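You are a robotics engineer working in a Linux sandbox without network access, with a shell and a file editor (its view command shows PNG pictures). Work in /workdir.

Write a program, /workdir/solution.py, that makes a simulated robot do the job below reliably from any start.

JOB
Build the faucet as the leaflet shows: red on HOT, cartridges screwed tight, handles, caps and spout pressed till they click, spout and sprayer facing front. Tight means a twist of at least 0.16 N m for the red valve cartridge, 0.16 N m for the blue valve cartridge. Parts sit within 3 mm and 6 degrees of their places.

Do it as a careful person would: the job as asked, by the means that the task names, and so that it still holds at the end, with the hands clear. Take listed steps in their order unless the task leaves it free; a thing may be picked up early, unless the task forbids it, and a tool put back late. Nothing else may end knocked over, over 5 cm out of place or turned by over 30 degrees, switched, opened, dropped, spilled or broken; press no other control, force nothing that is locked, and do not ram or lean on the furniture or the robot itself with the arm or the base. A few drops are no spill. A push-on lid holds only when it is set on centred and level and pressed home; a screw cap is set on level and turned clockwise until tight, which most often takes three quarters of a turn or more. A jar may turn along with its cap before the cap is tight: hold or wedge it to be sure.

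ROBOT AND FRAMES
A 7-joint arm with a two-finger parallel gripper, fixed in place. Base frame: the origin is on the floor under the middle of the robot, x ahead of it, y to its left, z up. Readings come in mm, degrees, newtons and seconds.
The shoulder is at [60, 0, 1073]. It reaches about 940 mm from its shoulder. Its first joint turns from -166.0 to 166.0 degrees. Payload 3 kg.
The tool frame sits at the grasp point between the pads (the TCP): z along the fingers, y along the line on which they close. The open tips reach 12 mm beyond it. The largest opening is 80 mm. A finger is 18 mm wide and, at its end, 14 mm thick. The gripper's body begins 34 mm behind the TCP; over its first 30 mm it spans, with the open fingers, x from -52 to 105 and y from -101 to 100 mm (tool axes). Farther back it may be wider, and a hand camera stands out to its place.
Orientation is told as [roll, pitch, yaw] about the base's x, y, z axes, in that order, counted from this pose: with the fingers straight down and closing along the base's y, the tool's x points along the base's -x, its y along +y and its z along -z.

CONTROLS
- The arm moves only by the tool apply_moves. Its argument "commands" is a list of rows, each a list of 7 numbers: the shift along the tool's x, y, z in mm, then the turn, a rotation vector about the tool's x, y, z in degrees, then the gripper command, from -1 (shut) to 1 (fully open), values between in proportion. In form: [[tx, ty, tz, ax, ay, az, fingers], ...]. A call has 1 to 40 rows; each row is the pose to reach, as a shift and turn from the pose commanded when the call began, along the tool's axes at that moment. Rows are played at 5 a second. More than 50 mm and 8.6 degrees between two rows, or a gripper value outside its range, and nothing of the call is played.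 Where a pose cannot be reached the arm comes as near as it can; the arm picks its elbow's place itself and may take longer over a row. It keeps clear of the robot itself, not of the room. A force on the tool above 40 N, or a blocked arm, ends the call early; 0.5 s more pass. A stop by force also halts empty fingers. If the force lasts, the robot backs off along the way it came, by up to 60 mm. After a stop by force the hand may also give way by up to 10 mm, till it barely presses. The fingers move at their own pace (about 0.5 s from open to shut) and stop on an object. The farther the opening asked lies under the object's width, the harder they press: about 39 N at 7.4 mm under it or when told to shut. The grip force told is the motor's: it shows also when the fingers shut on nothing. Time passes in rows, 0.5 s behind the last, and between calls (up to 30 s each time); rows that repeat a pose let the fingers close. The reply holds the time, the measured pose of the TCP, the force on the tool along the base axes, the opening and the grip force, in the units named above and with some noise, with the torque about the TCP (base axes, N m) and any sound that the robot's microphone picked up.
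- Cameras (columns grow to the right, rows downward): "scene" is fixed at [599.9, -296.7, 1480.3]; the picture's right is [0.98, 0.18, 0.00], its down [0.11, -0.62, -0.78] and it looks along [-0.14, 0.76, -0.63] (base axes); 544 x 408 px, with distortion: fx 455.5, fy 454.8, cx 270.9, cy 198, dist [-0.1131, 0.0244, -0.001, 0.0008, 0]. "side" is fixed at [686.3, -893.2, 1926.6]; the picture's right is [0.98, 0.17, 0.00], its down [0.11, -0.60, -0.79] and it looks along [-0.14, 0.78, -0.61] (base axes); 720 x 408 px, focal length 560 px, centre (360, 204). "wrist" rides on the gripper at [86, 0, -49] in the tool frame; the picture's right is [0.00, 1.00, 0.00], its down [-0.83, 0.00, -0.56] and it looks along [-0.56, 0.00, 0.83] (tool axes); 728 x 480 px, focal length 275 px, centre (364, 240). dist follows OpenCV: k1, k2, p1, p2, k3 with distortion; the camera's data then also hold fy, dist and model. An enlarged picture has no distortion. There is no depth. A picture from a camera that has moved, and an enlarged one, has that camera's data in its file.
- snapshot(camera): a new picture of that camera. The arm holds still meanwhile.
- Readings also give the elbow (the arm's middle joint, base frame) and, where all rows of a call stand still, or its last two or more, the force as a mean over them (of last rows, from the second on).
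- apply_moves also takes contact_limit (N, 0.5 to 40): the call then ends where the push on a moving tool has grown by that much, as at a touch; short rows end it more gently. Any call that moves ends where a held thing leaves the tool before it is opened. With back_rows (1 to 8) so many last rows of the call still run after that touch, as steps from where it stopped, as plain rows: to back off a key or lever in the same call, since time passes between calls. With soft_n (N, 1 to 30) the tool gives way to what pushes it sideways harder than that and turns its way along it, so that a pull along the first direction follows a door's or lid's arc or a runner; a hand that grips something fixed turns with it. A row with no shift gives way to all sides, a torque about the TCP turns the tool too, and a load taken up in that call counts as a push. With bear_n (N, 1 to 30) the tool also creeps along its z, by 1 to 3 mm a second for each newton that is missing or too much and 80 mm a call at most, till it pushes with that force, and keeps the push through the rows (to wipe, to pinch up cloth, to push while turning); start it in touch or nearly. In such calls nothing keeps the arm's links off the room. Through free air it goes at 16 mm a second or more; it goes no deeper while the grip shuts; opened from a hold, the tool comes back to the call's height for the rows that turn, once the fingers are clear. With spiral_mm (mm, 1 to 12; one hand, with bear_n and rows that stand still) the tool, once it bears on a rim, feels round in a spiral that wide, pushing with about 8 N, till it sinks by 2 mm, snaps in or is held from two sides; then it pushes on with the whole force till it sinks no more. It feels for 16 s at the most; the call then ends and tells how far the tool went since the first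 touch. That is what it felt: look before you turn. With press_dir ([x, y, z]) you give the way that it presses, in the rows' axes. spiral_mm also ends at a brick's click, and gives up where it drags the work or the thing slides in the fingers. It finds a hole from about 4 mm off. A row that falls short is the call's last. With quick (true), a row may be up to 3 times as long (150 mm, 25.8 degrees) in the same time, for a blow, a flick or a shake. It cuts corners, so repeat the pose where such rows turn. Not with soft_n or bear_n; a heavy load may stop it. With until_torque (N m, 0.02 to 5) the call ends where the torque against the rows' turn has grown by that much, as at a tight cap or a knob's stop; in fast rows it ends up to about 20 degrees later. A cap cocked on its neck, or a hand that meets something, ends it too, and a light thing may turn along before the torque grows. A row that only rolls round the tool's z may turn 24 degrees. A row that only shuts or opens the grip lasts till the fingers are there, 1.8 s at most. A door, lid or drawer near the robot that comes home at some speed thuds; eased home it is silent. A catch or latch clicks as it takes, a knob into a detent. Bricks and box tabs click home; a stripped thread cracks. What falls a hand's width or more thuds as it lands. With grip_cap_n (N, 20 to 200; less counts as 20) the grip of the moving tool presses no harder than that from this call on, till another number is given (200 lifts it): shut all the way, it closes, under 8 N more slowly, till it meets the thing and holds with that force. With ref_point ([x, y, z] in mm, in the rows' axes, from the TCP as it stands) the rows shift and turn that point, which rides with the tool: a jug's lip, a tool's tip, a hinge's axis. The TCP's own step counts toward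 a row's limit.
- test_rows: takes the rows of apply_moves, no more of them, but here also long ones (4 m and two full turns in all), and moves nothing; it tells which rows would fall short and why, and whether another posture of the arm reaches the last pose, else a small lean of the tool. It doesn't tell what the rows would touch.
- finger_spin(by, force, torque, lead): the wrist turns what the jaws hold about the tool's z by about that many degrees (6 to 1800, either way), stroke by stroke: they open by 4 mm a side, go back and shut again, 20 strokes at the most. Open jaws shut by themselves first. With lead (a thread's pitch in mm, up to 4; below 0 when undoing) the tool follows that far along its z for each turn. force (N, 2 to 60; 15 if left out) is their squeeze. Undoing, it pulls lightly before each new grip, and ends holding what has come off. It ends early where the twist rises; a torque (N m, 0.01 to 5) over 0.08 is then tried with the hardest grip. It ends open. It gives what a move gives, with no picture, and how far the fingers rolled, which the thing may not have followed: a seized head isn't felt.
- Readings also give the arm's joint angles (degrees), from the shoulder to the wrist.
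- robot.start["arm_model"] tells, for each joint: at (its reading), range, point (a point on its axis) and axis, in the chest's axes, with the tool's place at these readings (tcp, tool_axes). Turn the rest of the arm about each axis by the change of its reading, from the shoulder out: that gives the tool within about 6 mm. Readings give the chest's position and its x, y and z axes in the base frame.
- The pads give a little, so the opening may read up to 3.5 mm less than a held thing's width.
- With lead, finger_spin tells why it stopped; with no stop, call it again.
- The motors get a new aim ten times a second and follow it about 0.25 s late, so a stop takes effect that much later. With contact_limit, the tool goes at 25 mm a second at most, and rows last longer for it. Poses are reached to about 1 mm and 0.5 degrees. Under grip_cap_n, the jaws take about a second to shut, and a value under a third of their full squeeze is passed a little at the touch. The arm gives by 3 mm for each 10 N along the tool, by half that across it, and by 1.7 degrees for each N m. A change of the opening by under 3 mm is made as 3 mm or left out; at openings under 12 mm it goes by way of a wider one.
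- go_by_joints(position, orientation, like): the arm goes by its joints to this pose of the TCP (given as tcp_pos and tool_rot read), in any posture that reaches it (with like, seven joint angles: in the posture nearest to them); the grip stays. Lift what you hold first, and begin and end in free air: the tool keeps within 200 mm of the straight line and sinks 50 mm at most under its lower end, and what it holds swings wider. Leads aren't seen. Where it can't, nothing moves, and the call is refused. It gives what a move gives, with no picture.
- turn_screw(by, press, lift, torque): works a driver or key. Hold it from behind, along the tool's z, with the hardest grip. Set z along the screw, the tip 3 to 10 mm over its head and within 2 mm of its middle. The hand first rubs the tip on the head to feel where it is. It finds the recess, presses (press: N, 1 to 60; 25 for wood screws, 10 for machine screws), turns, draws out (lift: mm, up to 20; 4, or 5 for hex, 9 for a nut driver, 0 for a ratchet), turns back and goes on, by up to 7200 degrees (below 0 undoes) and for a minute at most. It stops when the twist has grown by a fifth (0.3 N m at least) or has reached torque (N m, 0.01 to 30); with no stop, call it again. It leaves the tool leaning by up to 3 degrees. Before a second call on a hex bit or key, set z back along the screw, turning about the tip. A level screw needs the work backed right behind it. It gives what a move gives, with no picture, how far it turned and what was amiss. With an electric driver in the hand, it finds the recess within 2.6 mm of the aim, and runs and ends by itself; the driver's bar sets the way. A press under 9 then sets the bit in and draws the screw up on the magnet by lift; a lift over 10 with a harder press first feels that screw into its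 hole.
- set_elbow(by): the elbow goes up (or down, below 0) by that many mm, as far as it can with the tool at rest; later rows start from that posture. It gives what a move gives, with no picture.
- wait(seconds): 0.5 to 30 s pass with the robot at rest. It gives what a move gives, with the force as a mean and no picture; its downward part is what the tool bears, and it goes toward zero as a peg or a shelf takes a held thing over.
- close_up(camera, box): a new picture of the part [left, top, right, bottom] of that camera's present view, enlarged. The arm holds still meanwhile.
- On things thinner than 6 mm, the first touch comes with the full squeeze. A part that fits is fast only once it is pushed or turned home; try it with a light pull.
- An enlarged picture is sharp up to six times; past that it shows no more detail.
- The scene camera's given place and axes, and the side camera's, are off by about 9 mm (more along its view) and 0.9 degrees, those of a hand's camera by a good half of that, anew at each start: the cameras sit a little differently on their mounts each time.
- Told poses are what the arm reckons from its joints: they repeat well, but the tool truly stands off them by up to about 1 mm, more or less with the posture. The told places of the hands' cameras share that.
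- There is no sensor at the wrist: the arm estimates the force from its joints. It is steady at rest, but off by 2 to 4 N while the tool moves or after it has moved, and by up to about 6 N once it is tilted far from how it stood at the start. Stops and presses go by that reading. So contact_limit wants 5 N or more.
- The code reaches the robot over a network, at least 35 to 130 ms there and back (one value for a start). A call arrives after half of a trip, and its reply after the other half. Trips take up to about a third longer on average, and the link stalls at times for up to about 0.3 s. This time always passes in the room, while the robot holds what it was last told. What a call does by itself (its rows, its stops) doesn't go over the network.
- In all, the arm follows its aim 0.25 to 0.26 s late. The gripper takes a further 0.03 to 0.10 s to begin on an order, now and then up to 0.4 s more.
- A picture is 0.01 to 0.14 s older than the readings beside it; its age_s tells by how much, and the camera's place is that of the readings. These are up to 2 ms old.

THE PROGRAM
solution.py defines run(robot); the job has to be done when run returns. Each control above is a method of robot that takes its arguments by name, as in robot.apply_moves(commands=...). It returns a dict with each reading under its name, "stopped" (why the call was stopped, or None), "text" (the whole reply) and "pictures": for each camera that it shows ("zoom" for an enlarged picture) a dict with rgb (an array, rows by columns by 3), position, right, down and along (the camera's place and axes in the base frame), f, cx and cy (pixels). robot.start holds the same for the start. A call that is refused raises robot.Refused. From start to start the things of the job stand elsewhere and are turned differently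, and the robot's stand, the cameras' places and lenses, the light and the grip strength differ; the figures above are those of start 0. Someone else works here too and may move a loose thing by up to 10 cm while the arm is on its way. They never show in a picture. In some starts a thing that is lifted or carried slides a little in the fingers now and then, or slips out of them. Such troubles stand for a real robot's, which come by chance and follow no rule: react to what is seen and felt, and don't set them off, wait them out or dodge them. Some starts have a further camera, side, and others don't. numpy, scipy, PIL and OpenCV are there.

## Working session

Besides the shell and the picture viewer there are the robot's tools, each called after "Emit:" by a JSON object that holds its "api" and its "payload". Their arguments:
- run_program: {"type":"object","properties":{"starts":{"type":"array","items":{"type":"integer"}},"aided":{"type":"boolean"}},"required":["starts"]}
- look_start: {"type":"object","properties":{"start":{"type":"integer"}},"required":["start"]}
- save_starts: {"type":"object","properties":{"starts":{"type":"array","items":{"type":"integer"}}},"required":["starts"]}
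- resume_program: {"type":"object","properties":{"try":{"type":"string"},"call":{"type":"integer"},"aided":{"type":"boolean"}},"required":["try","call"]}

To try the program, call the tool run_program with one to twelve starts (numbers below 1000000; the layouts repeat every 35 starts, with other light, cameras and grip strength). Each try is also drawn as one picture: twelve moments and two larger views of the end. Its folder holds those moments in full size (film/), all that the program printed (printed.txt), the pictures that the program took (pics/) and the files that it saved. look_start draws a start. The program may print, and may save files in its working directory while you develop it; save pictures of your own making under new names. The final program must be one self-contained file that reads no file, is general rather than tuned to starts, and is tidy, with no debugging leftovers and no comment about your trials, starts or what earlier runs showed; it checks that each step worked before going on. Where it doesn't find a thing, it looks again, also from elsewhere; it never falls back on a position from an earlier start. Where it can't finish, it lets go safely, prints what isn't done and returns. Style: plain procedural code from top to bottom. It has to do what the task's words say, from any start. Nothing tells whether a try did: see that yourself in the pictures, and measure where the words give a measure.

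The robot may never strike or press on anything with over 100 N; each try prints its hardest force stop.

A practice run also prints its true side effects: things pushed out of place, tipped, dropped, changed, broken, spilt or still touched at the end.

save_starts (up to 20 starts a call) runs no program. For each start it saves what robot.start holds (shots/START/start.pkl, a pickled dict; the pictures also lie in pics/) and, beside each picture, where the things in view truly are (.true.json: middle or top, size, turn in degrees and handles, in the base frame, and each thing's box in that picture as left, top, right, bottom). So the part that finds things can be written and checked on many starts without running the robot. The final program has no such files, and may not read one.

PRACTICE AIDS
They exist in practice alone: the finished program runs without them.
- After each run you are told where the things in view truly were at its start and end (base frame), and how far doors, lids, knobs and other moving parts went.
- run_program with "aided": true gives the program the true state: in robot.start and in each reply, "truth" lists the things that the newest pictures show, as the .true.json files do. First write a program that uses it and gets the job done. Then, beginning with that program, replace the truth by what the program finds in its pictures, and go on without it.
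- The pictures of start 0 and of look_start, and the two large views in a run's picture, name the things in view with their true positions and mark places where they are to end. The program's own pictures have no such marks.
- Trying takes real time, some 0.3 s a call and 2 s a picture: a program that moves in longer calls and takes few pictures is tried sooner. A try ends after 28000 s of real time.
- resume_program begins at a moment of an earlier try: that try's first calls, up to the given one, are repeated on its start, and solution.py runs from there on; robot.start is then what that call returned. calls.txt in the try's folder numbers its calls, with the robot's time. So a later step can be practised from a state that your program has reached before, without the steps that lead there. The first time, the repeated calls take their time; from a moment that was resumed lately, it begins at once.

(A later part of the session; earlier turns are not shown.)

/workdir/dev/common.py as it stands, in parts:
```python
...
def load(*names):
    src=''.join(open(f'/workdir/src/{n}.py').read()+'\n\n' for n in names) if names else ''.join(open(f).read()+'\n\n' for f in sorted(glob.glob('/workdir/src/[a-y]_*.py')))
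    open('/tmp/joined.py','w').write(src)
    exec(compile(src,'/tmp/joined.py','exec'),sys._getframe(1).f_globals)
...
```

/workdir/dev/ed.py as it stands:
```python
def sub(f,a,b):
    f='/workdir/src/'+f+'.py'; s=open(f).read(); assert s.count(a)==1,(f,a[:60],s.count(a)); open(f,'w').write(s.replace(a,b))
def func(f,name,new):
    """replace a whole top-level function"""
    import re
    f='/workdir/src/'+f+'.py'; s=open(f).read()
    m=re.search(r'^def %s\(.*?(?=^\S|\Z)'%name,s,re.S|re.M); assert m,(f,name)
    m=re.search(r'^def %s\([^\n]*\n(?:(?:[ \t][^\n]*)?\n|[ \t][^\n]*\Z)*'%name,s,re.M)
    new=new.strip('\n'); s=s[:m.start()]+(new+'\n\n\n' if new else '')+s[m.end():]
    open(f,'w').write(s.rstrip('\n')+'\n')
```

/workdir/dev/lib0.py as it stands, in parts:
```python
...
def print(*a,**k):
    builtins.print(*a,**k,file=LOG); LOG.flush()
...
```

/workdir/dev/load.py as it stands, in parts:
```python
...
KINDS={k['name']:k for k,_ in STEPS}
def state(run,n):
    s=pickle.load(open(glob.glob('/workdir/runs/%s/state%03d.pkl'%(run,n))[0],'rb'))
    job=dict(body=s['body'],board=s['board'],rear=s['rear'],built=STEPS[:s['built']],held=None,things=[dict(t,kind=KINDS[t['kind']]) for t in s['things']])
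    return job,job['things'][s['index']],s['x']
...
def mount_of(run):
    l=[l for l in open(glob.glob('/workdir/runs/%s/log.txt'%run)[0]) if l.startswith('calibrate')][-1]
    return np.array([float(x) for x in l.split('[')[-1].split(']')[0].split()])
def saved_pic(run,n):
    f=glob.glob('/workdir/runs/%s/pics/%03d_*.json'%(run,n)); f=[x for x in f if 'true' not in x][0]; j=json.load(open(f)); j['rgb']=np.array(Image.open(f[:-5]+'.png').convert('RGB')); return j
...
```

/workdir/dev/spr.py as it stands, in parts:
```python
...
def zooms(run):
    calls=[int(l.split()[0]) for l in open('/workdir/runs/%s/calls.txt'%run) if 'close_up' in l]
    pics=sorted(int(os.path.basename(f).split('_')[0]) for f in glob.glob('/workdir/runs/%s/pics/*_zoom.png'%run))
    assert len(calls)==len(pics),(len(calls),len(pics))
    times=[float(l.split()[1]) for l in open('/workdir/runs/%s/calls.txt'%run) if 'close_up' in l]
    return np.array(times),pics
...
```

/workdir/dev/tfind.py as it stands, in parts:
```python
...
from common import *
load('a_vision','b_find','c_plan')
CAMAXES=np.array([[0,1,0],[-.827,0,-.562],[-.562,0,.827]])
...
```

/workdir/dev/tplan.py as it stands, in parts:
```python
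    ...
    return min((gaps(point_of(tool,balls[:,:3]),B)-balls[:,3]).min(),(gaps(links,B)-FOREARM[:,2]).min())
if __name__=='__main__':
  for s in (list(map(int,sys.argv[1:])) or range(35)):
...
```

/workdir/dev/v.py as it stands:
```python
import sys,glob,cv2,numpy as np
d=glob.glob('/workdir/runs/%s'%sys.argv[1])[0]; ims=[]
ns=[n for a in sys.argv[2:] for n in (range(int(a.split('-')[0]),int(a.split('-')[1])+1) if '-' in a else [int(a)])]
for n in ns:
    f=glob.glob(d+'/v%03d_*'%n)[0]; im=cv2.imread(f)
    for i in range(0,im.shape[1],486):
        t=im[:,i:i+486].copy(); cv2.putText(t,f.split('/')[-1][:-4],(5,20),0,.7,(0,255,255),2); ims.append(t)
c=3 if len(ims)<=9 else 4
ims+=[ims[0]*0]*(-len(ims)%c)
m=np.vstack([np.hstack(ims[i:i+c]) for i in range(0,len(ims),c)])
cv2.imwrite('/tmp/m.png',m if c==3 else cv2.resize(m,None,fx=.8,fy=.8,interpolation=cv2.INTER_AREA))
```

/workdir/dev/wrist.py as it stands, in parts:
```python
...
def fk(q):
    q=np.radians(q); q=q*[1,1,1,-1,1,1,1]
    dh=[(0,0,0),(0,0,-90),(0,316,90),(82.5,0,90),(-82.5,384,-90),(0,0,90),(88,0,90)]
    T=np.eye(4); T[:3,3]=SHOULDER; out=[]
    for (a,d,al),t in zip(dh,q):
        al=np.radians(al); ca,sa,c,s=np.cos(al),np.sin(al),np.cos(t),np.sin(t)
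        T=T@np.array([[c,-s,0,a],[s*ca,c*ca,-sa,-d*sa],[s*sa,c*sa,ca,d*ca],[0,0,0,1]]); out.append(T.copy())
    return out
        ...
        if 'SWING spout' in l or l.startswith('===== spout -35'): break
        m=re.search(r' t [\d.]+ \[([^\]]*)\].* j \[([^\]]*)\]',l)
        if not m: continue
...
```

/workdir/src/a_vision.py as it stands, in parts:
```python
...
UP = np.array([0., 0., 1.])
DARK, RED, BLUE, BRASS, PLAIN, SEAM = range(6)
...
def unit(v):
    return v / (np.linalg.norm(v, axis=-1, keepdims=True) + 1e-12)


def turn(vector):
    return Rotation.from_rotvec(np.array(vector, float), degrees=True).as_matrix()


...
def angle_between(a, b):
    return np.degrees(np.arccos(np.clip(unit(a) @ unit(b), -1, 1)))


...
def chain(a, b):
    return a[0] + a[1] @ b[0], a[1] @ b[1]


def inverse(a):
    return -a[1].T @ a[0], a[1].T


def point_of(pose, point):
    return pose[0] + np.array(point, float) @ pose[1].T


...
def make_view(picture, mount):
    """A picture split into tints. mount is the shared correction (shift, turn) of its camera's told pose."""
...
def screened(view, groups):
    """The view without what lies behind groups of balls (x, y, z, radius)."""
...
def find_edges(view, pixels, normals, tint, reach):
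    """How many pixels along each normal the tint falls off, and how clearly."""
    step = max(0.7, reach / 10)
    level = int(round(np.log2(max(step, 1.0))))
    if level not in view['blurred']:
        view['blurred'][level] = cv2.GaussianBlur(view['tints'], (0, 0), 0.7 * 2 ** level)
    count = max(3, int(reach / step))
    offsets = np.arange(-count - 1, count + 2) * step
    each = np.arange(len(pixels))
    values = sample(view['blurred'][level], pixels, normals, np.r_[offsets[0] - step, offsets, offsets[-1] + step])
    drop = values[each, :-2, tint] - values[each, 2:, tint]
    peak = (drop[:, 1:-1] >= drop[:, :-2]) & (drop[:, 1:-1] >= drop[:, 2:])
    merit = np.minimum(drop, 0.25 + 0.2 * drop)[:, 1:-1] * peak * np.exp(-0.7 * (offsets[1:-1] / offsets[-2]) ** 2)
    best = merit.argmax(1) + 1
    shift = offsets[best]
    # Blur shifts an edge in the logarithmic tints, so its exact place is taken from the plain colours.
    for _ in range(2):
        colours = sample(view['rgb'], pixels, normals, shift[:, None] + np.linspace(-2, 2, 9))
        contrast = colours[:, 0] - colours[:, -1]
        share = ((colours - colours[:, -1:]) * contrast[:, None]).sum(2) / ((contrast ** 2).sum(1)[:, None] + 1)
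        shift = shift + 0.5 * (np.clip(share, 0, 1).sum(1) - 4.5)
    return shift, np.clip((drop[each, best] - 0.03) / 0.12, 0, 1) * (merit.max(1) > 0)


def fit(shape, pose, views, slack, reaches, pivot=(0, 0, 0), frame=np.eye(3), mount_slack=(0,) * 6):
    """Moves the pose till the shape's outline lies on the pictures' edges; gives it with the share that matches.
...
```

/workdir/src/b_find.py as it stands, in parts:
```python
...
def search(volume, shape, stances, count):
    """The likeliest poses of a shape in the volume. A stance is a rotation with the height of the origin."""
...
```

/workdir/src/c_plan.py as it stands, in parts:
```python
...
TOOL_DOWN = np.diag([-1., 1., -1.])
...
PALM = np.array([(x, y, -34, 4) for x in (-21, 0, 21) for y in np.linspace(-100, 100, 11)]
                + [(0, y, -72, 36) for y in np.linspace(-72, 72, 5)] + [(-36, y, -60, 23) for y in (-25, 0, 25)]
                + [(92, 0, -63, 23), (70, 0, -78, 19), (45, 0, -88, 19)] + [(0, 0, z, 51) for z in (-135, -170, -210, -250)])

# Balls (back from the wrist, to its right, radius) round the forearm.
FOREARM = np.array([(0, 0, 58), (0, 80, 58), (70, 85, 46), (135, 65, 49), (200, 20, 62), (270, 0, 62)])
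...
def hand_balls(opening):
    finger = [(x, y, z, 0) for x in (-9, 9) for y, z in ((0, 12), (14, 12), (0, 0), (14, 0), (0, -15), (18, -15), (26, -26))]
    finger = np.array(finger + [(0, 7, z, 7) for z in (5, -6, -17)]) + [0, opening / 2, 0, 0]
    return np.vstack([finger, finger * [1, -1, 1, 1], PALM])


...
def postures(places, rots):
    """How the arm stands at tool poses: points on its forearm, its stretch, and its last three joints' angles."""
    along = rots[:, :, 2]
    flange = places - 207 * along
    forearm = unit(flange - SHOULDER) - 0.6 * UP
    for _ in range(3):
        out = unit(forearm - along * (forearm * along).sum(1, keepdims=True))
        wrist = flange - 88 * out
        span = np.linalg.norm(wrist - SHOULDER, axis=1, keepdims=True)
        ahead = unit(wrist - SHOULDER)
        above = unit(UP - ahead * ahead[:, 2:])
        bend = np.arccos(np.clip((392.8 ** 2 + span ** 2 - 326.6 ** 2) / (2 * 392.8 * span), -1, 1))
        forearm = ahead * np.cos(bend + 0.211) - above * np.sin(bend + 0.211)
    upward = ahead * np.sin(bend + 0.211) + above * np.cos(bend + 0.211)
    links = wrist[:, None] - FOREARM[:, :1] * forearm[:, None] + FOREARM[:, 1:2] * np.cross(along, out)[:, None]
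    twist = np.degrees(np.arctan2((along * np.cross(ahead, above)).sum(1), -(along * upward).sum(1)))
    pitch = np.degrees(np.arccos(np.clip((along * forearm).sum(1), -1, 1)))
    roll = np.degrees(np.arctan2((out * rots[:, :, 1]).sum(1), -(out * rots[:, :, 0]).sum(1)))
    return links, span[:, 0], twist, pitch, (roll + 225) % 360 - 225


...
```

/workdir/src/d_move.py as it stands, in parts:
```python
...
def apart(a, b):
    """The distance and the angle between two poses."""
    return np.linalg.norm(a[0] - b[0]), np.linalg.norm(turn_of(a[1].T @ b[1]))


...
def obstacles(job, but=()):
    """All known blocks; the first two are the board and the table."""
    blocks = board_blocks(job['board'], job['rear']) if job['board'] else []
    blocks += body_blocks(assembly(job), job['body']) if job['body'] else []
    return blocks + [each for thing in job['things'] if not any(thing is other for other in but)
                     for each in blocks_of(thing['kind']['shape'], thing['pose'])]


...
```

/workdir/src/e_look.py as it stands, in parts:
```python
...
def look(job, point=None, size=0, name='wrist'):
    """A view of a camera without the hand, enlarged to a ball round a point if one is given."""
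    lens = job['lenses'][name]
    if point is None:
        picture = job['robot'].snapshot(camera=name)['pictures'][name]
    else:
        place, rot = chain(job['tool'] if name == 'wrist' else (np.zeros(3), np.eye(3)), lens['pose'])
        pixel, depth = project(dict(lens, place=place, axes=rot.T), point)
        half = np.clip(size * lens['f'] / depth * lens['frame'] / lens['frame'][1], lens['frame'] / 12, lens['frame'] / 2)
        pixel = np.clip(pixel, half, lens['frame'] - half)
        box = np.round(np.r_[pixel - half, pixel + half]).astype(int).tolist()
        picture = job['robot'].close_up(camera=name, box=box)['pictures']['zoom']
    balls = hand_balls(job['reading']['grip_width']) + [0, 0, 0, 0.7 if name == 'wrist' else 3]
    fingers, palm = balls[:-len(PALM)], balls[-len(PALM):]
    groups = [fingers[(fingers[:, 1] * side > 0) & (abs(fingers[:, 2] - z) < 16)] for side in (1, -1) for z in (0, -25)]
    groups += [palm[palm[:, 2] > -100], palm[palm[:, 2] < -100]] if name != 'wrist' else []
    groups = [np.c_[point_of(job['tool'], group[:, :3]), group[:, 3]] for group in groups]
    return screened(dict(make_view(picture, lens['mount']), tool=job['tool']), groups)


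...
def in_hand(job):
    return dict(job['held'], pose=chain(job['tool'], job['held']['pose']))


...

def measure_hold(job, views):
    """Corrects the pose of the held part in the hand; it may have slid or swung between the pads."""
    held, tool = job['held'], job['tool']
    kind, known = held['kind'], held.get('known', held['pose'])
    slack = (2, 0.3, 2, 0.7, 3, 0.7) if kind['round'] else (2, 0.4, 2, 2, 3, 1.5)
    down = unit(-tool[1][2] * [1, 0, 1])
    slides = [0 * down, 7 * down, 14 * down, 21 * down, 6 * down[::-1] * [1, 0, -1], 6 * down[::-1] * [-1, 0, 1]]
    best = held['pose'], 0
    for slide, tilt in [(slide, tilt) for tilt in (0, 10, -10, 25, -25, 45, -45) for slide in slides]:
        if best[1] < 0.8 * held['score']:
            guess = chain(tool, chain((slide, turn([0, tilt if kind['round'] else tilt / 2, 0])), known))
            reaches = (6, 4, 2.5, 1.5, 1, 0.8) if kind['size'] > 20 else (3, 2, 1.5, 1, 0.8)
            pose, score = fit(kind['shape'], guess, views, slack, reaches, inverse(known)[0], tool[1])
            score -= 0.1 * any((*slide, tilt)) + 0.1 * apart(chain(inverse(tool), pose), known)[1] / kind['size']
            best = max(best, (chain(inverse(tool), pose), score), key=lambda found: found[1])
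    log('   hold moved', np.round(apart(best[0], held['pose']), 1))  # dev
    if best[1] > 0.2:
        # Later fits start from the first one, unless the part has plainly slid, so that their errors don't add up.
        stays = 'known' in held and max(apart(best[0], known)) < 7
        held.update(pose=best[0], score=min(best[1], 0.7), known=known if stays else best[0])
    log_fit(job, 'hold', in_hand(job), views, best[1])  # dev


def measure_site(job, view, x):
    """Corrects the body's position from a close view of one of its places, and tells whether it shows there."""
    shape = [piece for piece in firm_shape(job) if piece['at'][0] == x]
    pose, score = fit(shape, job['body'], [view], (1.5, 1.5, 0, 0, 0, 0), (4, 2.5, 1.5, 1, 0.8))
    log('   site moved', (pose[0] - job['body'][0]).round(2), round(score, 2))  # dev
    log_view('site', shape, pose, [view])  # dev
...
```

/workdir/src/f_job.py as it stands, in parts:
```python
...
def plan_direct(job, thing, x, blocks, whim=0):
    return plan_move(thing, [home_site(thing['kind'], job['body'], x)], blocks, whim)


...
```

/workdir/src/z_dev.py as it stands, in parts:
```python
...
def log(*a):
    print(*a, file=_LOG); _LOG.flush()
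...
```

View /tmp/m.png

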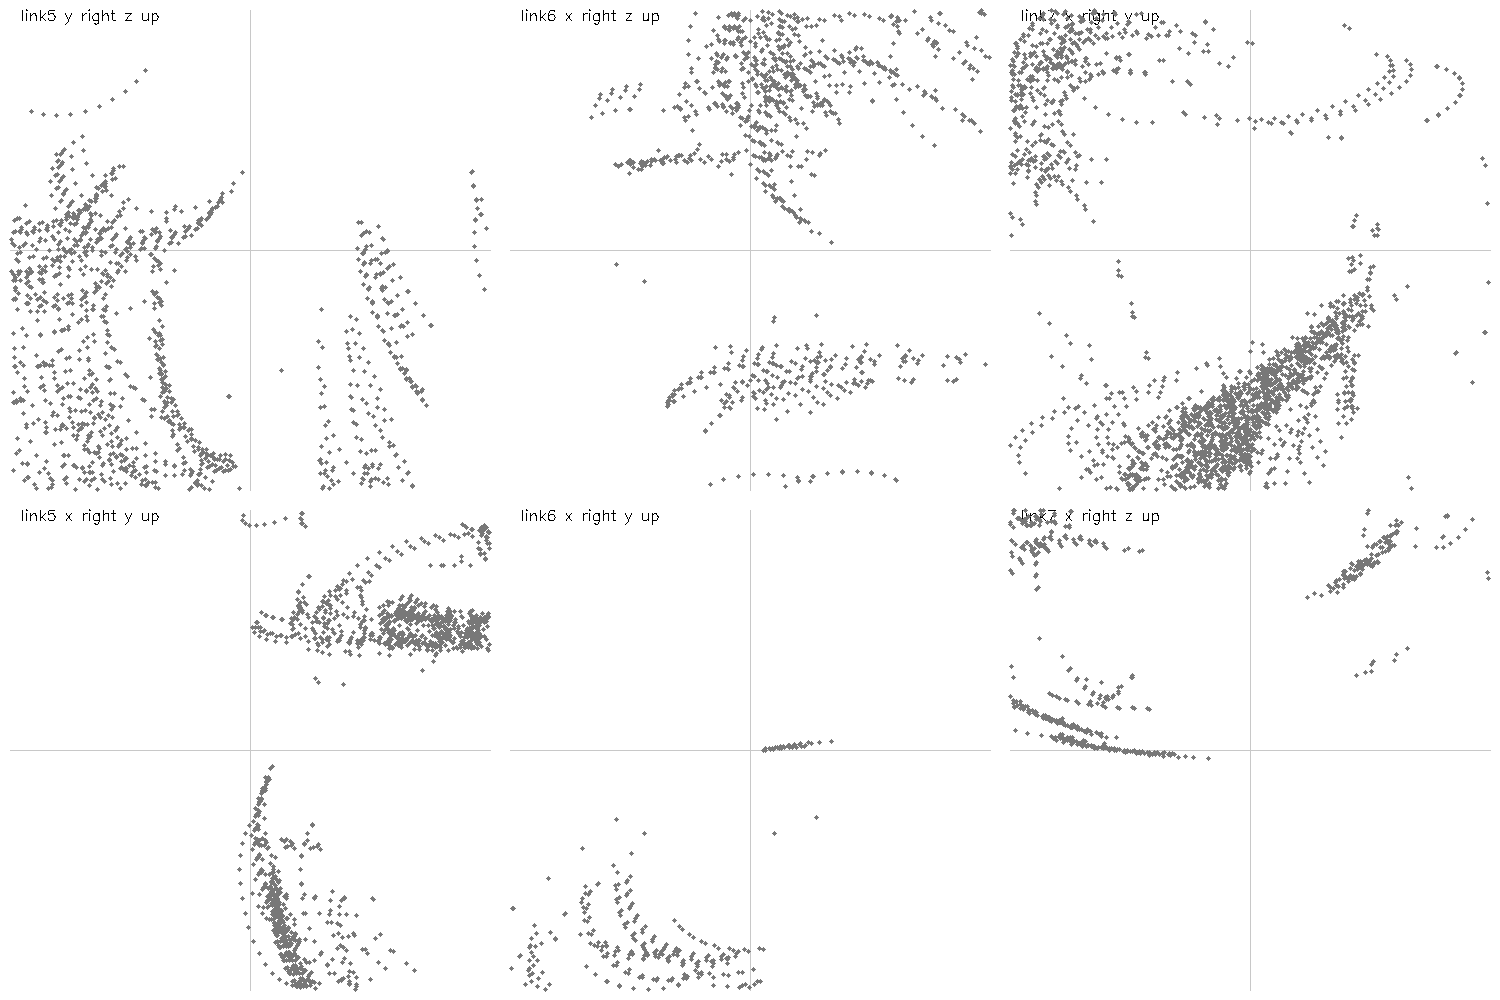

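```bash
cd /workdir; sed -i 's/q=np.radians(q); q=q\*\[1,1,1,-1,1,1,1\]/q=np.radians(q*[1,1,1,-1,1,-1,1]+[0,0,0,0,0,180,45])/' dev/wrist.py; rm -f /tmp/m.png; python3 dev/wrist.py
```

```text
553 [3.41213047 3.13585902 3.34947308]
runs/025_start2 [75. 67. -4. 54.  1. 54. 28.] [-8.  3.  5.] [array([  8., 110.,  56.]), array([  40.,  -40., -110.]), array([-95.,  -9.,  62.])]
runs/025_start2 [75. 72. -3. 48.  1. 55. 28.] [ 3. -1. -3.] [array([-16., 107.,  48.]), array([  48.,  -14., -107.]), array([-93., -13.,  41.])]
runs/028_start37 [78. 66. -7. 56.  3. 53. 30.] [6. 4. 9.] [array([ 11., 107.,  58.]), array([  40.,  -44., -107.]), array([-97.,   0.,  58.])]
runs/028_start37 [77. 67. -7. 54.  3. 52. 30.] [-8.  4.  4.] [array([  9., 105.,  54.]), array([  37.,  -41., -105.]), array([-96.,   4.,  56.])]
runs/028_start37 [78. 67. -7. 53.  3. 52. 30.] [ 5. -5. -5.] [array([  5., 105.,  58.]), array([  43.,  -39., -105.]), array([-95.,  -1.,  55.])]
runs/028_start37 [78. 60. -7. 56.  3. 56. 30.] [  4.  -5. -12.] [array([ 63., 110.,  83.]), array([  33.,  -98., -110.]), array([-107.,   12.,  107.])]
runs/028_start37 [ 82.  67. -14.  55.  11.  53.  27.] [ 7. -1.  6.] [array([ 13., 104.,  55.]), array([  36.,  -43., -104.]), array([-96.,  -1.,  58.])]
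runs/028_start37 [ 80.  73. -13.  50.  11.  52.  27.] [-0.  1.  3.] [array([-28., 102.,  39.]), array([  48.,   -3., -102.]), array([-90., -14.,  30.])]
```

View /tmp/m.png

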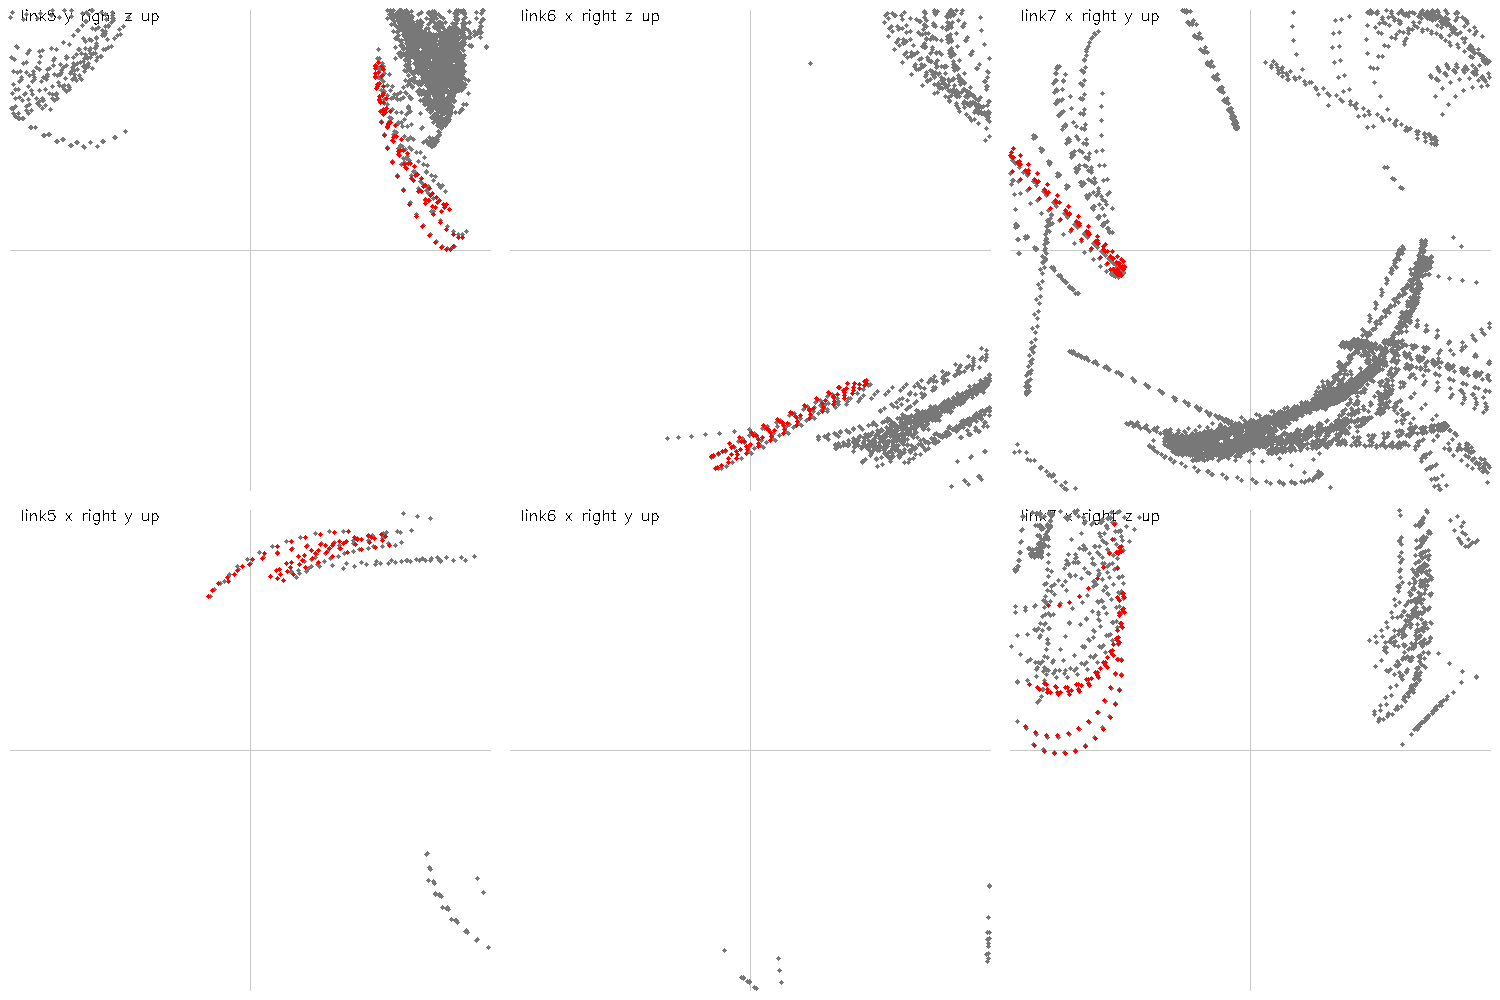

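```bash
cd /workdir; cp -r src /tmp/src028; cat > /tmp/plans.py <<'E'
import sys; sys.path.insert(0,'dev')
from load import *
out={}
for d in sorted(glob.glob('runs/02[2348]_*')):
    seen=set()
    for f in sorted(glob.glob(d+'/state*.pkl')):
        job,thing,x=state(d[5:],int(f[-7:-4]))
        if len(job['built']) in seen: continue
        seen.add(len(job['built']))
        p=plan_direct(job,thing,x,obstacles(job,[thing]))
        out[d[5:],int(f[-7:-4]),thing['kind']['name']]=p['cost']
pickle.dump(out,open(sys.argv[1],'wb'))
E
(time python3 /tmp/plans.py /tmp/p0.pkl) 2>&1 | grep real &
sleep 3; python3 - <<'E'
import sys; sys.path.insert(0,'dev')
from ed import *
sub('c_plan',"(back from the wrist, to its right, radius)","(back from the wrist, to its left, radius)")
sub('c_plan',"FOREARM[:, 1:2] * np.cross(along, out)[:, None]","FOREARM[:, 1:2] * np.cross(out, along)[:, None]")
sub('c_plan',"""                + [(92, 0, -63, 23), (70, 0, -78, 19), (45, 0, -88, 19)] + [(0, 0, z, 51) for z in (-135, -170, -210, -250)])""",
"""                + [(92, 0, -63, 23), (70, 0, -78, 19), (45, 0, -88, 19)] + [(0, -50, -128, 36), (0, -78, -126, 32)]
                + [(0, 0, z, 51) for z in (-135, -170, -210, -250)])""")
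E
python3 /tmp/plans.py /tmp/p1.pkl; wait; python3 - <<'E'
import pickle
a,b=(pickle.load(open('/tmp/p%d.pkl'%i,'rb')) for i in (0,1))
print(len(a))
for k in a:
    if abs(min(a[k],300)-min(b[k],300))>12: print(k,round(min(a[k],999)),round(min(b[k],999)))
E
```

```text
real	7m19.155s
319
('023_start41', 1, 'red cartridge') 110 123
('024_start20', 25, 'valve cover') 49 69
('024_start31', 21, 'valve cover') 196 222
('028_start37', 30, 'valve cover') 77 999
('028_start40', 21, 'valve cover') 999 225
('028_start43', 28, 'valve cover') 999 221
```

```bash
cd /workdir; python3 - <<'E'
import glob,re
for d in sorted(glob.glob('runs/02[1-8]_*')):
    try: L=[l for l in open(d+'/log.txt') if not l.startswith('      .')]
    except: continue
    for i,l in enumerate(L):
        m=re.search(r'hold moved \[([^\]]*)\]',l)
        if m:
            a,b=map(float,m[1].split())
            if (a>9 or b>9) and 'spout s' not in L[i+1] and 'sprayer' not in L[i+1]:
                print(d[5:],a,b,' '.join(L[i+1].split()[:5]),'| take' if 'confirm' in L[i-1] else '| aim')
E
```

```text
021_start6 9.3 0.2 v031_hold.jpg valve cover score 0.53 | take
025_start7 12.6 9.7 v035_hold.jpg valve cover score 0.42 | aim
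025_start7 17.0 1.6 v058_hold.jpg valve cover score 0.78 | take
027_start9 1.7 9.6 v075_hold.jpg blue cap score 0.35 | aim
028_start42 29.8 45.8 v031_hold.jpg valve cover score 0.46 | aim
028_start42 29.5 53.4 v033_hold.jpg valve cover score 0.27 | aim
028_start42 28.3 46.7 v041_hold.jpg valve cover score 0.55 | aim
028_start42 25.6 35.3 v044_hold.jpg valve cover score 0.49 | aim
028_start42 22.5 27.4 v046_hold.jpg valve cover score 0.38 | aim
```

```bash
cd /workdir; python3 - <<'E'
import glob,re,numpy as np,collections
S=collections.defaultdict(list)
for d in sorted(glob.glob('runs/02[1-8]_*')):
    try: L=[l for l in open(d+'/log.txt') if not l.startswith('      .')]
    except: continue
    k=None
    for i,l in enumerate(L):
        if l.startswith('====='): k=' '.join(l.split()[1:-2]).replace('red ','').replace('blue ','')
        m=re.search(r'site moved \[([^\]]*)\] ([\d.]+)',l)
        if m:
            v=np.array(m[1].split(),float); s=float(m[2]); n=np.linalg.norm(v)
            nxt=next((x for x in L[i:i+16] if 'sunk' in x),'').strip()
            S[k].append((n,s))
            if n>1.5: print(d[5:],k,v[:2],s,nxt)
for k,v in S.items():
    v=np.array(v); print(k,len(v),'move p50/90/99',np.percentile(v[:,0],[50,90,99]).round(2),'score p1/10/50',np.percentile(v[:,1],[1,10,50]).round(2))
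E
```

```text
021_start13 cap [1.49 0.94] 0.57 sunk to -0.5 of 5.5
021_start13 sprayer [1.45 0.47] 0.81 sunk to -1.2 of 25.7
021_start32 valve cover [-0.41 -2.65] 0.95 sunk to 20.3 of 31.3
021_start32 handle [0.14 2.21] 0.79 sunk to 1.0 of 15.6
021_start32 spout collar [ 0.32 -2.18] 0.74 sunk to -0.4 of 43.5
021_start6 cartridge [ 1.65 -0.06] 0.87 sunk to 6.8 of 9.5
021_start6 cap [1.06 1.2 ] 0.58 sunk to -0.4 of 5.5
021_start8 valve cover [-1.73 -0.73] 0.86 sunk to 0.6 of 31.3
021_start8 cap [ 1.68 -0.12] 0.62 sunk to 4.4 of 5.5
022_start10 cartridge [-1.41 -0.95] 0.74 sunk to -1.2 of 9.5
022_start10 cap [1.85 1.13] 0.6 sunk to -0.0 of 5.5
022_start12 cartridge [-1.11 -1.04] 0.58 sunk to -1.2 of 9.5
022_start12 valve cover [-1.07 -1.27] 0.69 sunk to -0.4 of 31.3
022_start12 cap [1.37 1.31] 0.6 sunk to -0.6 of 5.5
022_start12 cap [-1.02 -1.4 ] 0.59 sunk to -0.4 of 5.5
022_start12 sprayer [-1.47 -0.84] 0.83 sunk to -1.3 of 25.7
022_start14 cartridge [-1.37 -0.79] 0.74 sunk to -1.7 of 9.5
022_start14 valve cover [1.63 0.46] 0.66 sunk to -1.0 of 31.3
022_start15 handle [-1.6  -0.33] 0.7 sunk to 0.9 of 15.6
022_start16 valve cover [-0.89 -1.53] 0.61 sunk to -0.1 of 31.3
022_start16 cap [1.35 0.94] 0.47 sunk to -0.9 of 5.5
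022_start18 cap [ 1.69 -0.33] 0.58 sunk to -0.9 of 5.5
022_start19 cap [ 1.09 -1.42] 0.57 sunk to -0.6 of 5.5
022_start20 cartridge [-1.39 -1.3 ] 0.87 sunk to -0.7 of 9.5
022_start20 cap [ 1.4  -0.58] 0.56 sunk to -0.7 of 5.5
022_start21 valve cover [-1.86  1.3 ] 0.89 sunk to 0.4 of 31.3
022_start22 handle [-1.36  1.16] 0.66 sunk to 0.7 of 15.6
022_start22 handle [ 0.82 -1.41] 0.63 sunk to 1.1 of 15.6
022_start9 cap [ 1.59 -1.17] 0.58 sunk to -0.2 of 5.5
023_start24 valve cover [-1.64 -0.02] 0.67 sunk to -0.7 of 31.3
023_start24 handle [-0.35  1.72] 0.9 sunk to 0.4 of 15.6
023_start24 cap [ 1.91 -1.58] 0.61 sunk to -0.9 of 5.5
023_start24 cap [-0.85  1.32] 0.59 sunk to -0.7 of 5.5
023_start26 cartridge [-1.94  0.11] 0.79 sunk to 7.6 of 9.5
023_start26 cartridge [-1.93  1.01] 0.71 sunk to 7.6 of 9.5
023_start26 valve cover [ 3.37 -0.91] 0.58 sunk to -0.2 of 31.3
023_start28 cap [0.62 1.45] 0.62 sunk to 0.8 of 5.5
023_start33 valve cover [-0.84 -1.33] 0.73 sunk to -0.9 of 31.3
023_start33 sprayer [0.71 1.6 ] 0.85 sunk to -0.7 of 25.7
023_start41 cartridge [1.25 1.05] 0.9 sunk to 7.8 of 9.5
024_start20 cap [ 1.48 -0.68] 0.55 sunk to -0.7 of 5.5
024_start31 cartridge [-1.69 -0.68] 0.68 sunk to -1.0 of 9.5
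024_start31 cap [0.74 1.81] 0.5 sunk to 4.5 of 5.5
025_start10 handle [ 1.52 -1.22] 0.95 sunk to 16.1 of 15.6
025_start10 cap [0.06 1.73] 0.63 sunk to -0.6 of 5.5
025_start12 valve cover [-1.43 -0.98] 0.68 sunk to 0.0 of 31.3
025_start12 handle [-1.09 -1.52] 0.8 sunk to 1.0 of 15.6
025_start12 cap [1.46 2.41] 0.54 sunk to -0.1 of 5.5
025_start12 cap [-1.03 -1.79] 0.59 sunk to -0.5 of 5.5
025_start2 cartridge [2.14 0.06] 0.8 sunk to 6.8 of 9.5
025_start2 valve cover [-1.37 -0.8 ] 0.67 sunk to -0.7 of 31.3
025_start2 valve cover [2.77 0.28] 0.86 sunk to 14.8 of 31.3
025_start2 handle [-1.9  -1.12] 0.71 sunk to 0.6 of 15.6
025_start3 cap [1.19 1.4 ] 0.56 sunk to -0.5 of 5.5
025_start7 spout collar [-0.7  -1.66] 0.58 sunk to 15.0 of 43.5
025_start8 cartridge [-1.92  0.18] 0.73 sunk to -1.2 of 9.5
025_start8 cap [ 1.78 -0.32] 0.62 sunk to -0.5 of 5.5
025_start8 sprayer [1.95 1.25] 0.9 
027_start11 cap [2.24 0.44] 0.56 sunk to 0.2 of 5.5
027_start27 valve cover [-1.52  0.06] 0.77 sunk to 0.3 of 31.3
027_start3 cap [0.95 1.56] 0.55 sunk to 0.3 of 5.5
027_start31 cap [0.5  1.92] 0.49 sunk to -0.2 of 5.5
027_start7 valve cover [-1.58 -0.06] 0.44 sunk to -0.2 of 31.3
027_start7 valve cover [1.5  0.01] 0.76 sunk to 0.1 of 31.3
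027_start7 handle [-1.27 -1.27] 0.85 sunk to 0.4 of 15.6
027_start9 cap [ 1.61 -0.53] 0.57 sunk to -0.0 of 5.5
028_start37 cap [0.32 1.59] 0.53 sunk to -0.5 of 5.5
028_start39 cap [1.64 0.16] 0.55 sunk to 0.1 of 5.5
028_start40 cap [1.57 0.07] 0.52 sunk to -0.7 of 5.5
028_start42 valve cover [-1.94 -0.87] 0.46 
028_start42 handle [-1.17 -1.68] 0.76 sunk to 0.4 of 15.6
028_start44 cartridge [-1.01  2.15] 0.71 sunk to -0.7 of 9.5
028_start44 valve cover [-1.18  0.93] 0.81 sunk to 0.4 of 31.3
028_start44 cap [ 1.49 -1.96] 0.57 sunk to 4.7 of 5.5
028_start45 cartridge [-0.99 -1.93] 0.72 sunk to -1.1 of 9.5
028_start45 cap [1.42 1.77] 0.54 sunk to 0.1 of 5.5
028_start45 cap [-1.18 -1.24] 0.55 sunk to -0.3 of 5.5
028_start46 cap [1.82 0.78] 0.56 sunk to -0.1 of 5.5
cartridge 277 move p50/90/99 [0.36 1.01 2.15] score p1/10/50 [0.   0.62 0.74]
valve cover 294 move p50/90/99 [0.31 1.04 2.3 ] score p1/10/50 [0.   0.   0.71]
handle 276 move p50/90/99 [0.37 1.02 1.97] score p1/10/50 [0.14 0.42 0.71]
cap 280 move p50/90/99 [0.42 1.58 2.32] score p1/10/50 [0.39 0.45 0.52]
spout collar 142 move p50/90/99 [0.46 1.12 1.66] score p1/10/50 [0.16 0.29 0.49]
spout 152 move p50/90/99 [0.   0.   0.19] score p1/10/50 [0. 0. 0.]
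sprayer 125 move p50/90/99 [0.33 0.96 1.74] score p1/10/50 [0.17 0.77 0.82]
```

```bash
cd /workdir; python3 - <<'E'
import sys; sys.path.insert(0,'dev')
from ed import *
sub('a_vision',"""    drop = values[each, :-2, tint] - values[each, 2:, tint]
""","""    drop = values[each, :-2, tint] - values[each, 2:, tint]
    drop = np.where(view.get('glossy', False) & (tint[:, None] == DARK), np.maximum(drop, -0.8 * drop), drop)
""")
func('e_look','measure_hold','''def measure_hold(job, views):
    """Corrects the pose of the held part in the hand; it may have slid or swung between the pads."""
    held, tool = job['held'], job['tool']
    kind, known = held['kind'], held.get('known', held['pose'])
    slack = (2, 0.3, 2, 0.7, 3, 0.7) if kind['round'] else (2, 0.4, 2, 2, 3, 1.5)
    reaches = (6, 4, 2.5, 1.5, 1, 0.8) if kind['size'] > 20 else (3, 2, 1.5, 1, 0.8)
    down = unit(-tool[1][2] * [1, 0, 1])
    slides = [0 * down, 7 * down, 14 * down, 21 * down, 6 * down[::-1] * [1, 0, -1], 6 * down[::-1] * [-1, 0, 1]]
    guesses = [(slide, tilt, False) for tilt in ((0, 10, -10, 22, -22) if kind['round'] else (0, 5, -5, 12, -12, 22, -22))
               for slide in slides]
    # In a gleam, a black part can look lighter than what is behind it.
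    guesses.insert(1, (0 * down, 0, kind['round']))
    best = held['pose'], 0
    for slide, tilt, glossy in guesses:
        if best[1] < 0.8 * held['score']:
            guess = chain(tool, chain((slide, turn([0, tilt, 0])), known))
            pose, score = fit(kind['shape'], guess, [dict(view, glossy=glossy) for view in views], slack, reaches,
                              inverse(known)[0], tool[1])
            pose = chain(inverse(tool), pose)
            score -= 0.1 * any((*slide, tilt, glossy)) + 0.1 * apart(pose, known)[1] / kind['size']
            best = max(best, (pose, score), key=lambda found: found[1])
    log('   hold moved', np.round(apart(best[0], held['pose']), 1))  # dev
    if best[1] > 0.2:
        # Later fits start from the first one, unless the part has plainly slid, so that their errors don't add up.
        stays = 'known' in held and max(apart(best[0], known)) < 7
        held.update(pose=best[0], score=min(best[1], 0.7), known=known if stays else best[0])
    log_fit(job, 'hold', in_hand(job), views, best[1])  # dev
''')
E
cat > dev/hold.py <<'E'
import sys; sys.path.insert(0,'dev')
from load import *
def log_fit(job,tag,thing,views,score,*m): job['last']=score
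def log(*a): pass
import load; load.log=log; load.log_fit=log_fit
def holds(run):
    """Yields, for each round part taken, its kind and the hold views (tool, view, width, foot, tilt, score)."""
    calls=[l.split() for l in open('runs/%s/calls.txt'%run) if l[0].isdigit()]
    moves=[int(c[0]) for c in calls if c[3] not in ('close_up','snapshot')]
    k=-1; seq=[]; out=[]; mount=mount_of(run); pre=''
    for l in open('runs/%s/log.txt'%run):
        if l.startswith('      .'): k+=1; w=float(re.search(r' w ([\d.]+)',l)[1]); tcp=np.array(re.search(r' t [\d.]+ \[([^\]]*)\]',l)[1].split(','),float); continue
        m=re.match(r'\s+(v\d+)_hold.jpg (.*) score ([\d.]+) foot \[([^\]]*)\] tilt ([\d.]+)',l)
        if 'PLAN' in l: seq=[]; out.append(seq)
        if m and KINDS[m[2]]['round']:
            pic=saved_pic(run,moves[k]+1); v=make_view(pic,mount)
            p0=json.load(open('runs/%s/pics/000_wrist.json'%run))
            lens=np.array([p0['right'],p0['down'],p0['along']]).T; lens=TOOL_DOWN.T@lens
            tool=tcp,v['axes'].T@lens.T
            balls=hand_balls(w)+[0,0,0,.7]; f=balls[:-len(PALM)]
            groups=[f[(f[:,1]*s>0)&(abs(f[:,2]-z)<16)] for s in (1,-1) for z in (0,-25)]
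            v=screened(v,[np.c_[point_of(tool,g[:,:3]),g[:,3]] for g in groups])
            seq.append(dict(tag=m[1],kind=KINDS[m[2]],tool=tool,view=v,foot=np.array(m[4].split(),float),tilt=float(m[5]),score=float(m[3])))
    return [s for s in out if len(s)>1]
def replay(seq):
    h=seq[0]; kind=h['kind']; foot=point_of(inverse(h['tool']),h['foot'])
    c=[turn([0,a,0])@TOOL_DOWN for a in np.arange(-180,180,.25)]
    c=[r for r in c if abs(angle_between(h['tool'][1]@r[:,2],UP)-h['tilt'])<.3] or c[::8]
    pose=max([(foot,r) for r in c[::2]+c[-1:]],key=lambda p:fit(kind['shape'],chain(h['tool'],p),[h['view']],(0,)*6,(1,))[1])
    job=dict(held=dict(kind=kind,pose=pose,known=pose,score=min(h['score'],.7)))
    for h in seq[1:]:
        job['tool']=h['tool']; measure_hold(job,[h['view']])
        yield h,job['last'],apart(job['held']['pose'],pose),np.linalg.norm(in_hand(job)['pose'][0]-h['foot'])
if __name__=='__main__':
    for run in sys.argv[1:]:
        for seq in holds(run):
            for h,s,mv,d in replay(seq):
                if d>.5 or abs(s-h['score'])>.08: print(run,h['tag'],h['kind']['name'],'was %.2f now %.2f'%(h['score'],s),'moved since take',np.round(mv,1),'differs %.1f'%d)
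E
head -3 runs/028_start42/calls.txt; python3 dev/hold.py 028_start42
```

```text
1 1.0 s apply_moves
2 4.1 s apply_moves
3 5.1 s set_elbowTraceback (most recent call last):
  File "/workdir/dev/hold.py", line 36, in <module>
    for seq in holds(run):
               ~~~~~^^^^^
  File "/workdir/dev/hold.py", line 16, in holds
    pic=saved_pic(run,moves[k]+1); v=make_view(pic,mount)
  File "/workdir/dev/load.py", line 20, in saved_pic
    f=glob.glob('/workdir/runs/%s/pics/%03d_*.json'%(run,n)); f=[x for x in f if 'true' not in x][0]; j=json.load(open(f)); j['rgb']=np.array(Image.open(f[:-5]+'.png').convert('RGB')); return j
                                                                ~~~~~~~~~~~~~~~~~~~~~~~~~~~~~~~~~^^^
IndexError: list index out of range
```

```bash
cd /workdir; ls runs/028_start42/pics | head -20 | tr '\n' ' '; ls runs/028_start42/pics | wc -l; grep -c "close_up\|snapshot" runs/028_start42/calls.txt; sed -n 1,12p runs/028_start42/calls.txt; ls runs/028_start42/pics | tail -3
```

```text
000_scene.json 000_scene.png 000_side.json 000_side.png 000_wrist.json 000_wrist.png 005_wrist.json 005_wrist.png 007_wrist.json 007_wrist.png 009_wrist.json 009_wrist.png 015_zoom.json 015_zoom.png 020_zoom.json 020_zoom.png 025_zoom.json 025_zoom.png 030_zoom.json 030_zoom.png 412
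203
1 1.0 s apply_moves
2 4.1 s apply_moves
3 5.1 s set_elbow
4 5.2 s snapshot
5 7.5 s apply_moves
6 7.6 s snapshot
7 9.8 s apply_moves
8 9.8 s snapshot
9 13.1 s apply_moves
10 17.9 s apply_moves
11 20.0 s apply_moves
12 20.1 s close_up
756_zoom.png
763_zoom.json
763_zoom.png
```

```bash
cd /workdir; python3 - <<'E'
s=open('dev/hold.py').read()
s=s.replace("    k=-1; seq","    shots=dict(zip([int(c[0]) for c in calls if c[3] in ('close_up','snapshot')],sorted(int(f.split('/')[-1][:3]) for f in glob.glob('runs/%s/pics/*.json'%run) if '/000_' not in f)))\n    k=-1; seq").replace("saved_pic(run,moves[k]+1)","saved_pic(run,shots[moves[k]+1])")
open('dev/hold.py','w').write(s)
E
python3 dev/hold.py 028_start42
```

```text
028_start42 v031 valve cover was 0.46 now 0.59 moved since take [0.5 0.4] differs 29.7
028_start42 v033 valve cover was 0.27 now 0.72 moved since take [1.3 0.1] differs 2.8
028_start42 v035 valve cover was 0.22 now 0.47 moved since take [1.1 2.9] differs 4.7
028_start42 v037 valve cover was 0.39 now 0.42 moved since take [1.4 1. ] differs 1.9
028_start42 v039 valve cover was 0.41 now 0.40 moved since take [1.2 2.6] differs 2.2
028_start42 v041 valve cover was 0.55 now 0.67 moved since take [0.7 0.3] differs 26.5
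028_start42 v044 valve cover was 0.49 now 0.82 moved since take [1.3 0.4] differs 0.2
028_start42 v046 valve cover was 0.38 now 0.39 moved since take [0.2 0.1] differs 23.3
028_start42 v048 valve cover was 0.65 now 0.85 moved since take [1.3 0.2] differs 23.6
028_start42 v050 valve cover was 0.42 now 0.52 moved since take [13.4 23.9] differs 28.5
028_start42 v052 valve cover was 0.43 now 0.65 moved since take [13.9 24.8] differs 28.2
028_start42 v058 valve cover was 0.38 now 0.50 moved since take [0.2 0.1] differs 3.7
028_start42 v060 valve cover was 0.25 now 0.49 moved since take [0.3 0.1] differs 6.4
028_start42 v100 red cap was 0.35 now 0.37 moved since take [9.  0.2] differs 7.5
```

```bash
cd /workdir; (python3 dev/hold.py $(ls runs | grep "^028" | grep -v start42) > /tmp/h1.txt 2>&1 &  python3 dev/hold.py $(ls runs | grep "^02[47]") > /tmp/h2.txt 2>&1; wait); cat /tmp/h1.txt /tmp/h2.txt | cut -c1-140 | head -60; rm -f /tmp/m.png; python3 dev/v.py 028_start42 93-101
```

```text
028_start38 v082 spout collar was 0.54 now 0.77 moved since take [0.6 0.7] differs 0.8
028_start43 v025 blue cartridge was 0.77 now 0.81 moved since take [0.3 0.6] differs 0.5
028_start45 v083 spout collar was 0.49 now 0.40 moved since take [1.2 1.7] differs 1.0
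028_start45 v085 spout collar was 0.55 now 0.39 moved since take [0.8 1.7] differs 6.7
028_start66 v026 valve cover was 0.51 now 0.77 moved since take [2.7 0.3] differs 2.9
028_start66 v028 valve cover was 0.46 now 0.77 moved since take [2.9 0.3] differs 3.0
024_start27 v082 spout collar was 0.55 now 0.52 moved since take [0.5 0.5] differs 0.7
024_start31 v033 valve cover was 0.44 now 0.48 moved since take [1.5 1.6] differs 0.8
024_start33 v026 valve cover was 0.72 now 0.63 moved since take [1.  0.3] differs 0.4
024_start33 v028 valve cover was 0.73 now 0.59 moved since take [1.3 0.4] differs 0.8
024_start33 v035 valve cover was 0.87 now 0.86 moved since take [0.9 0.9] differs 0.5
024_start33 v076 blue cap was 0.47 now 0.34 moved since take [0.7 0.1] differs 0.3
027_start11 v032 valve cover was 0.51 now 0.74 moved since take [0.2 0.1] differs 0.1
027_start16 v046 red handle was 0.63 now 0.74 moved since take [0.4 0.3] differs 0.1
027_start3 v062 red cap was 0.97 now 0.97 moved since take [0.7 1. ] differs 0.5
027_start3 v064 red cap was 0.85 now 0.81 moved since take [0.3 1.4] differs 0.6
027_start7 v031 valve cover was 0.65 now 0.74 moved since take [0.5 0.7] differs 0.1
027_start7 v033 valve cover was 0.61 now 0.68 moved since take [1.4 0.8] differs 0.9
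027_start9 v075 blue cap was 0.35 now 0.41 moved since take [0.3 0.3] differs 2.0
027_start9 v077 blue cap was 0.57 now 0.55 moved since take [0.2 0.3] differs 2.8
```

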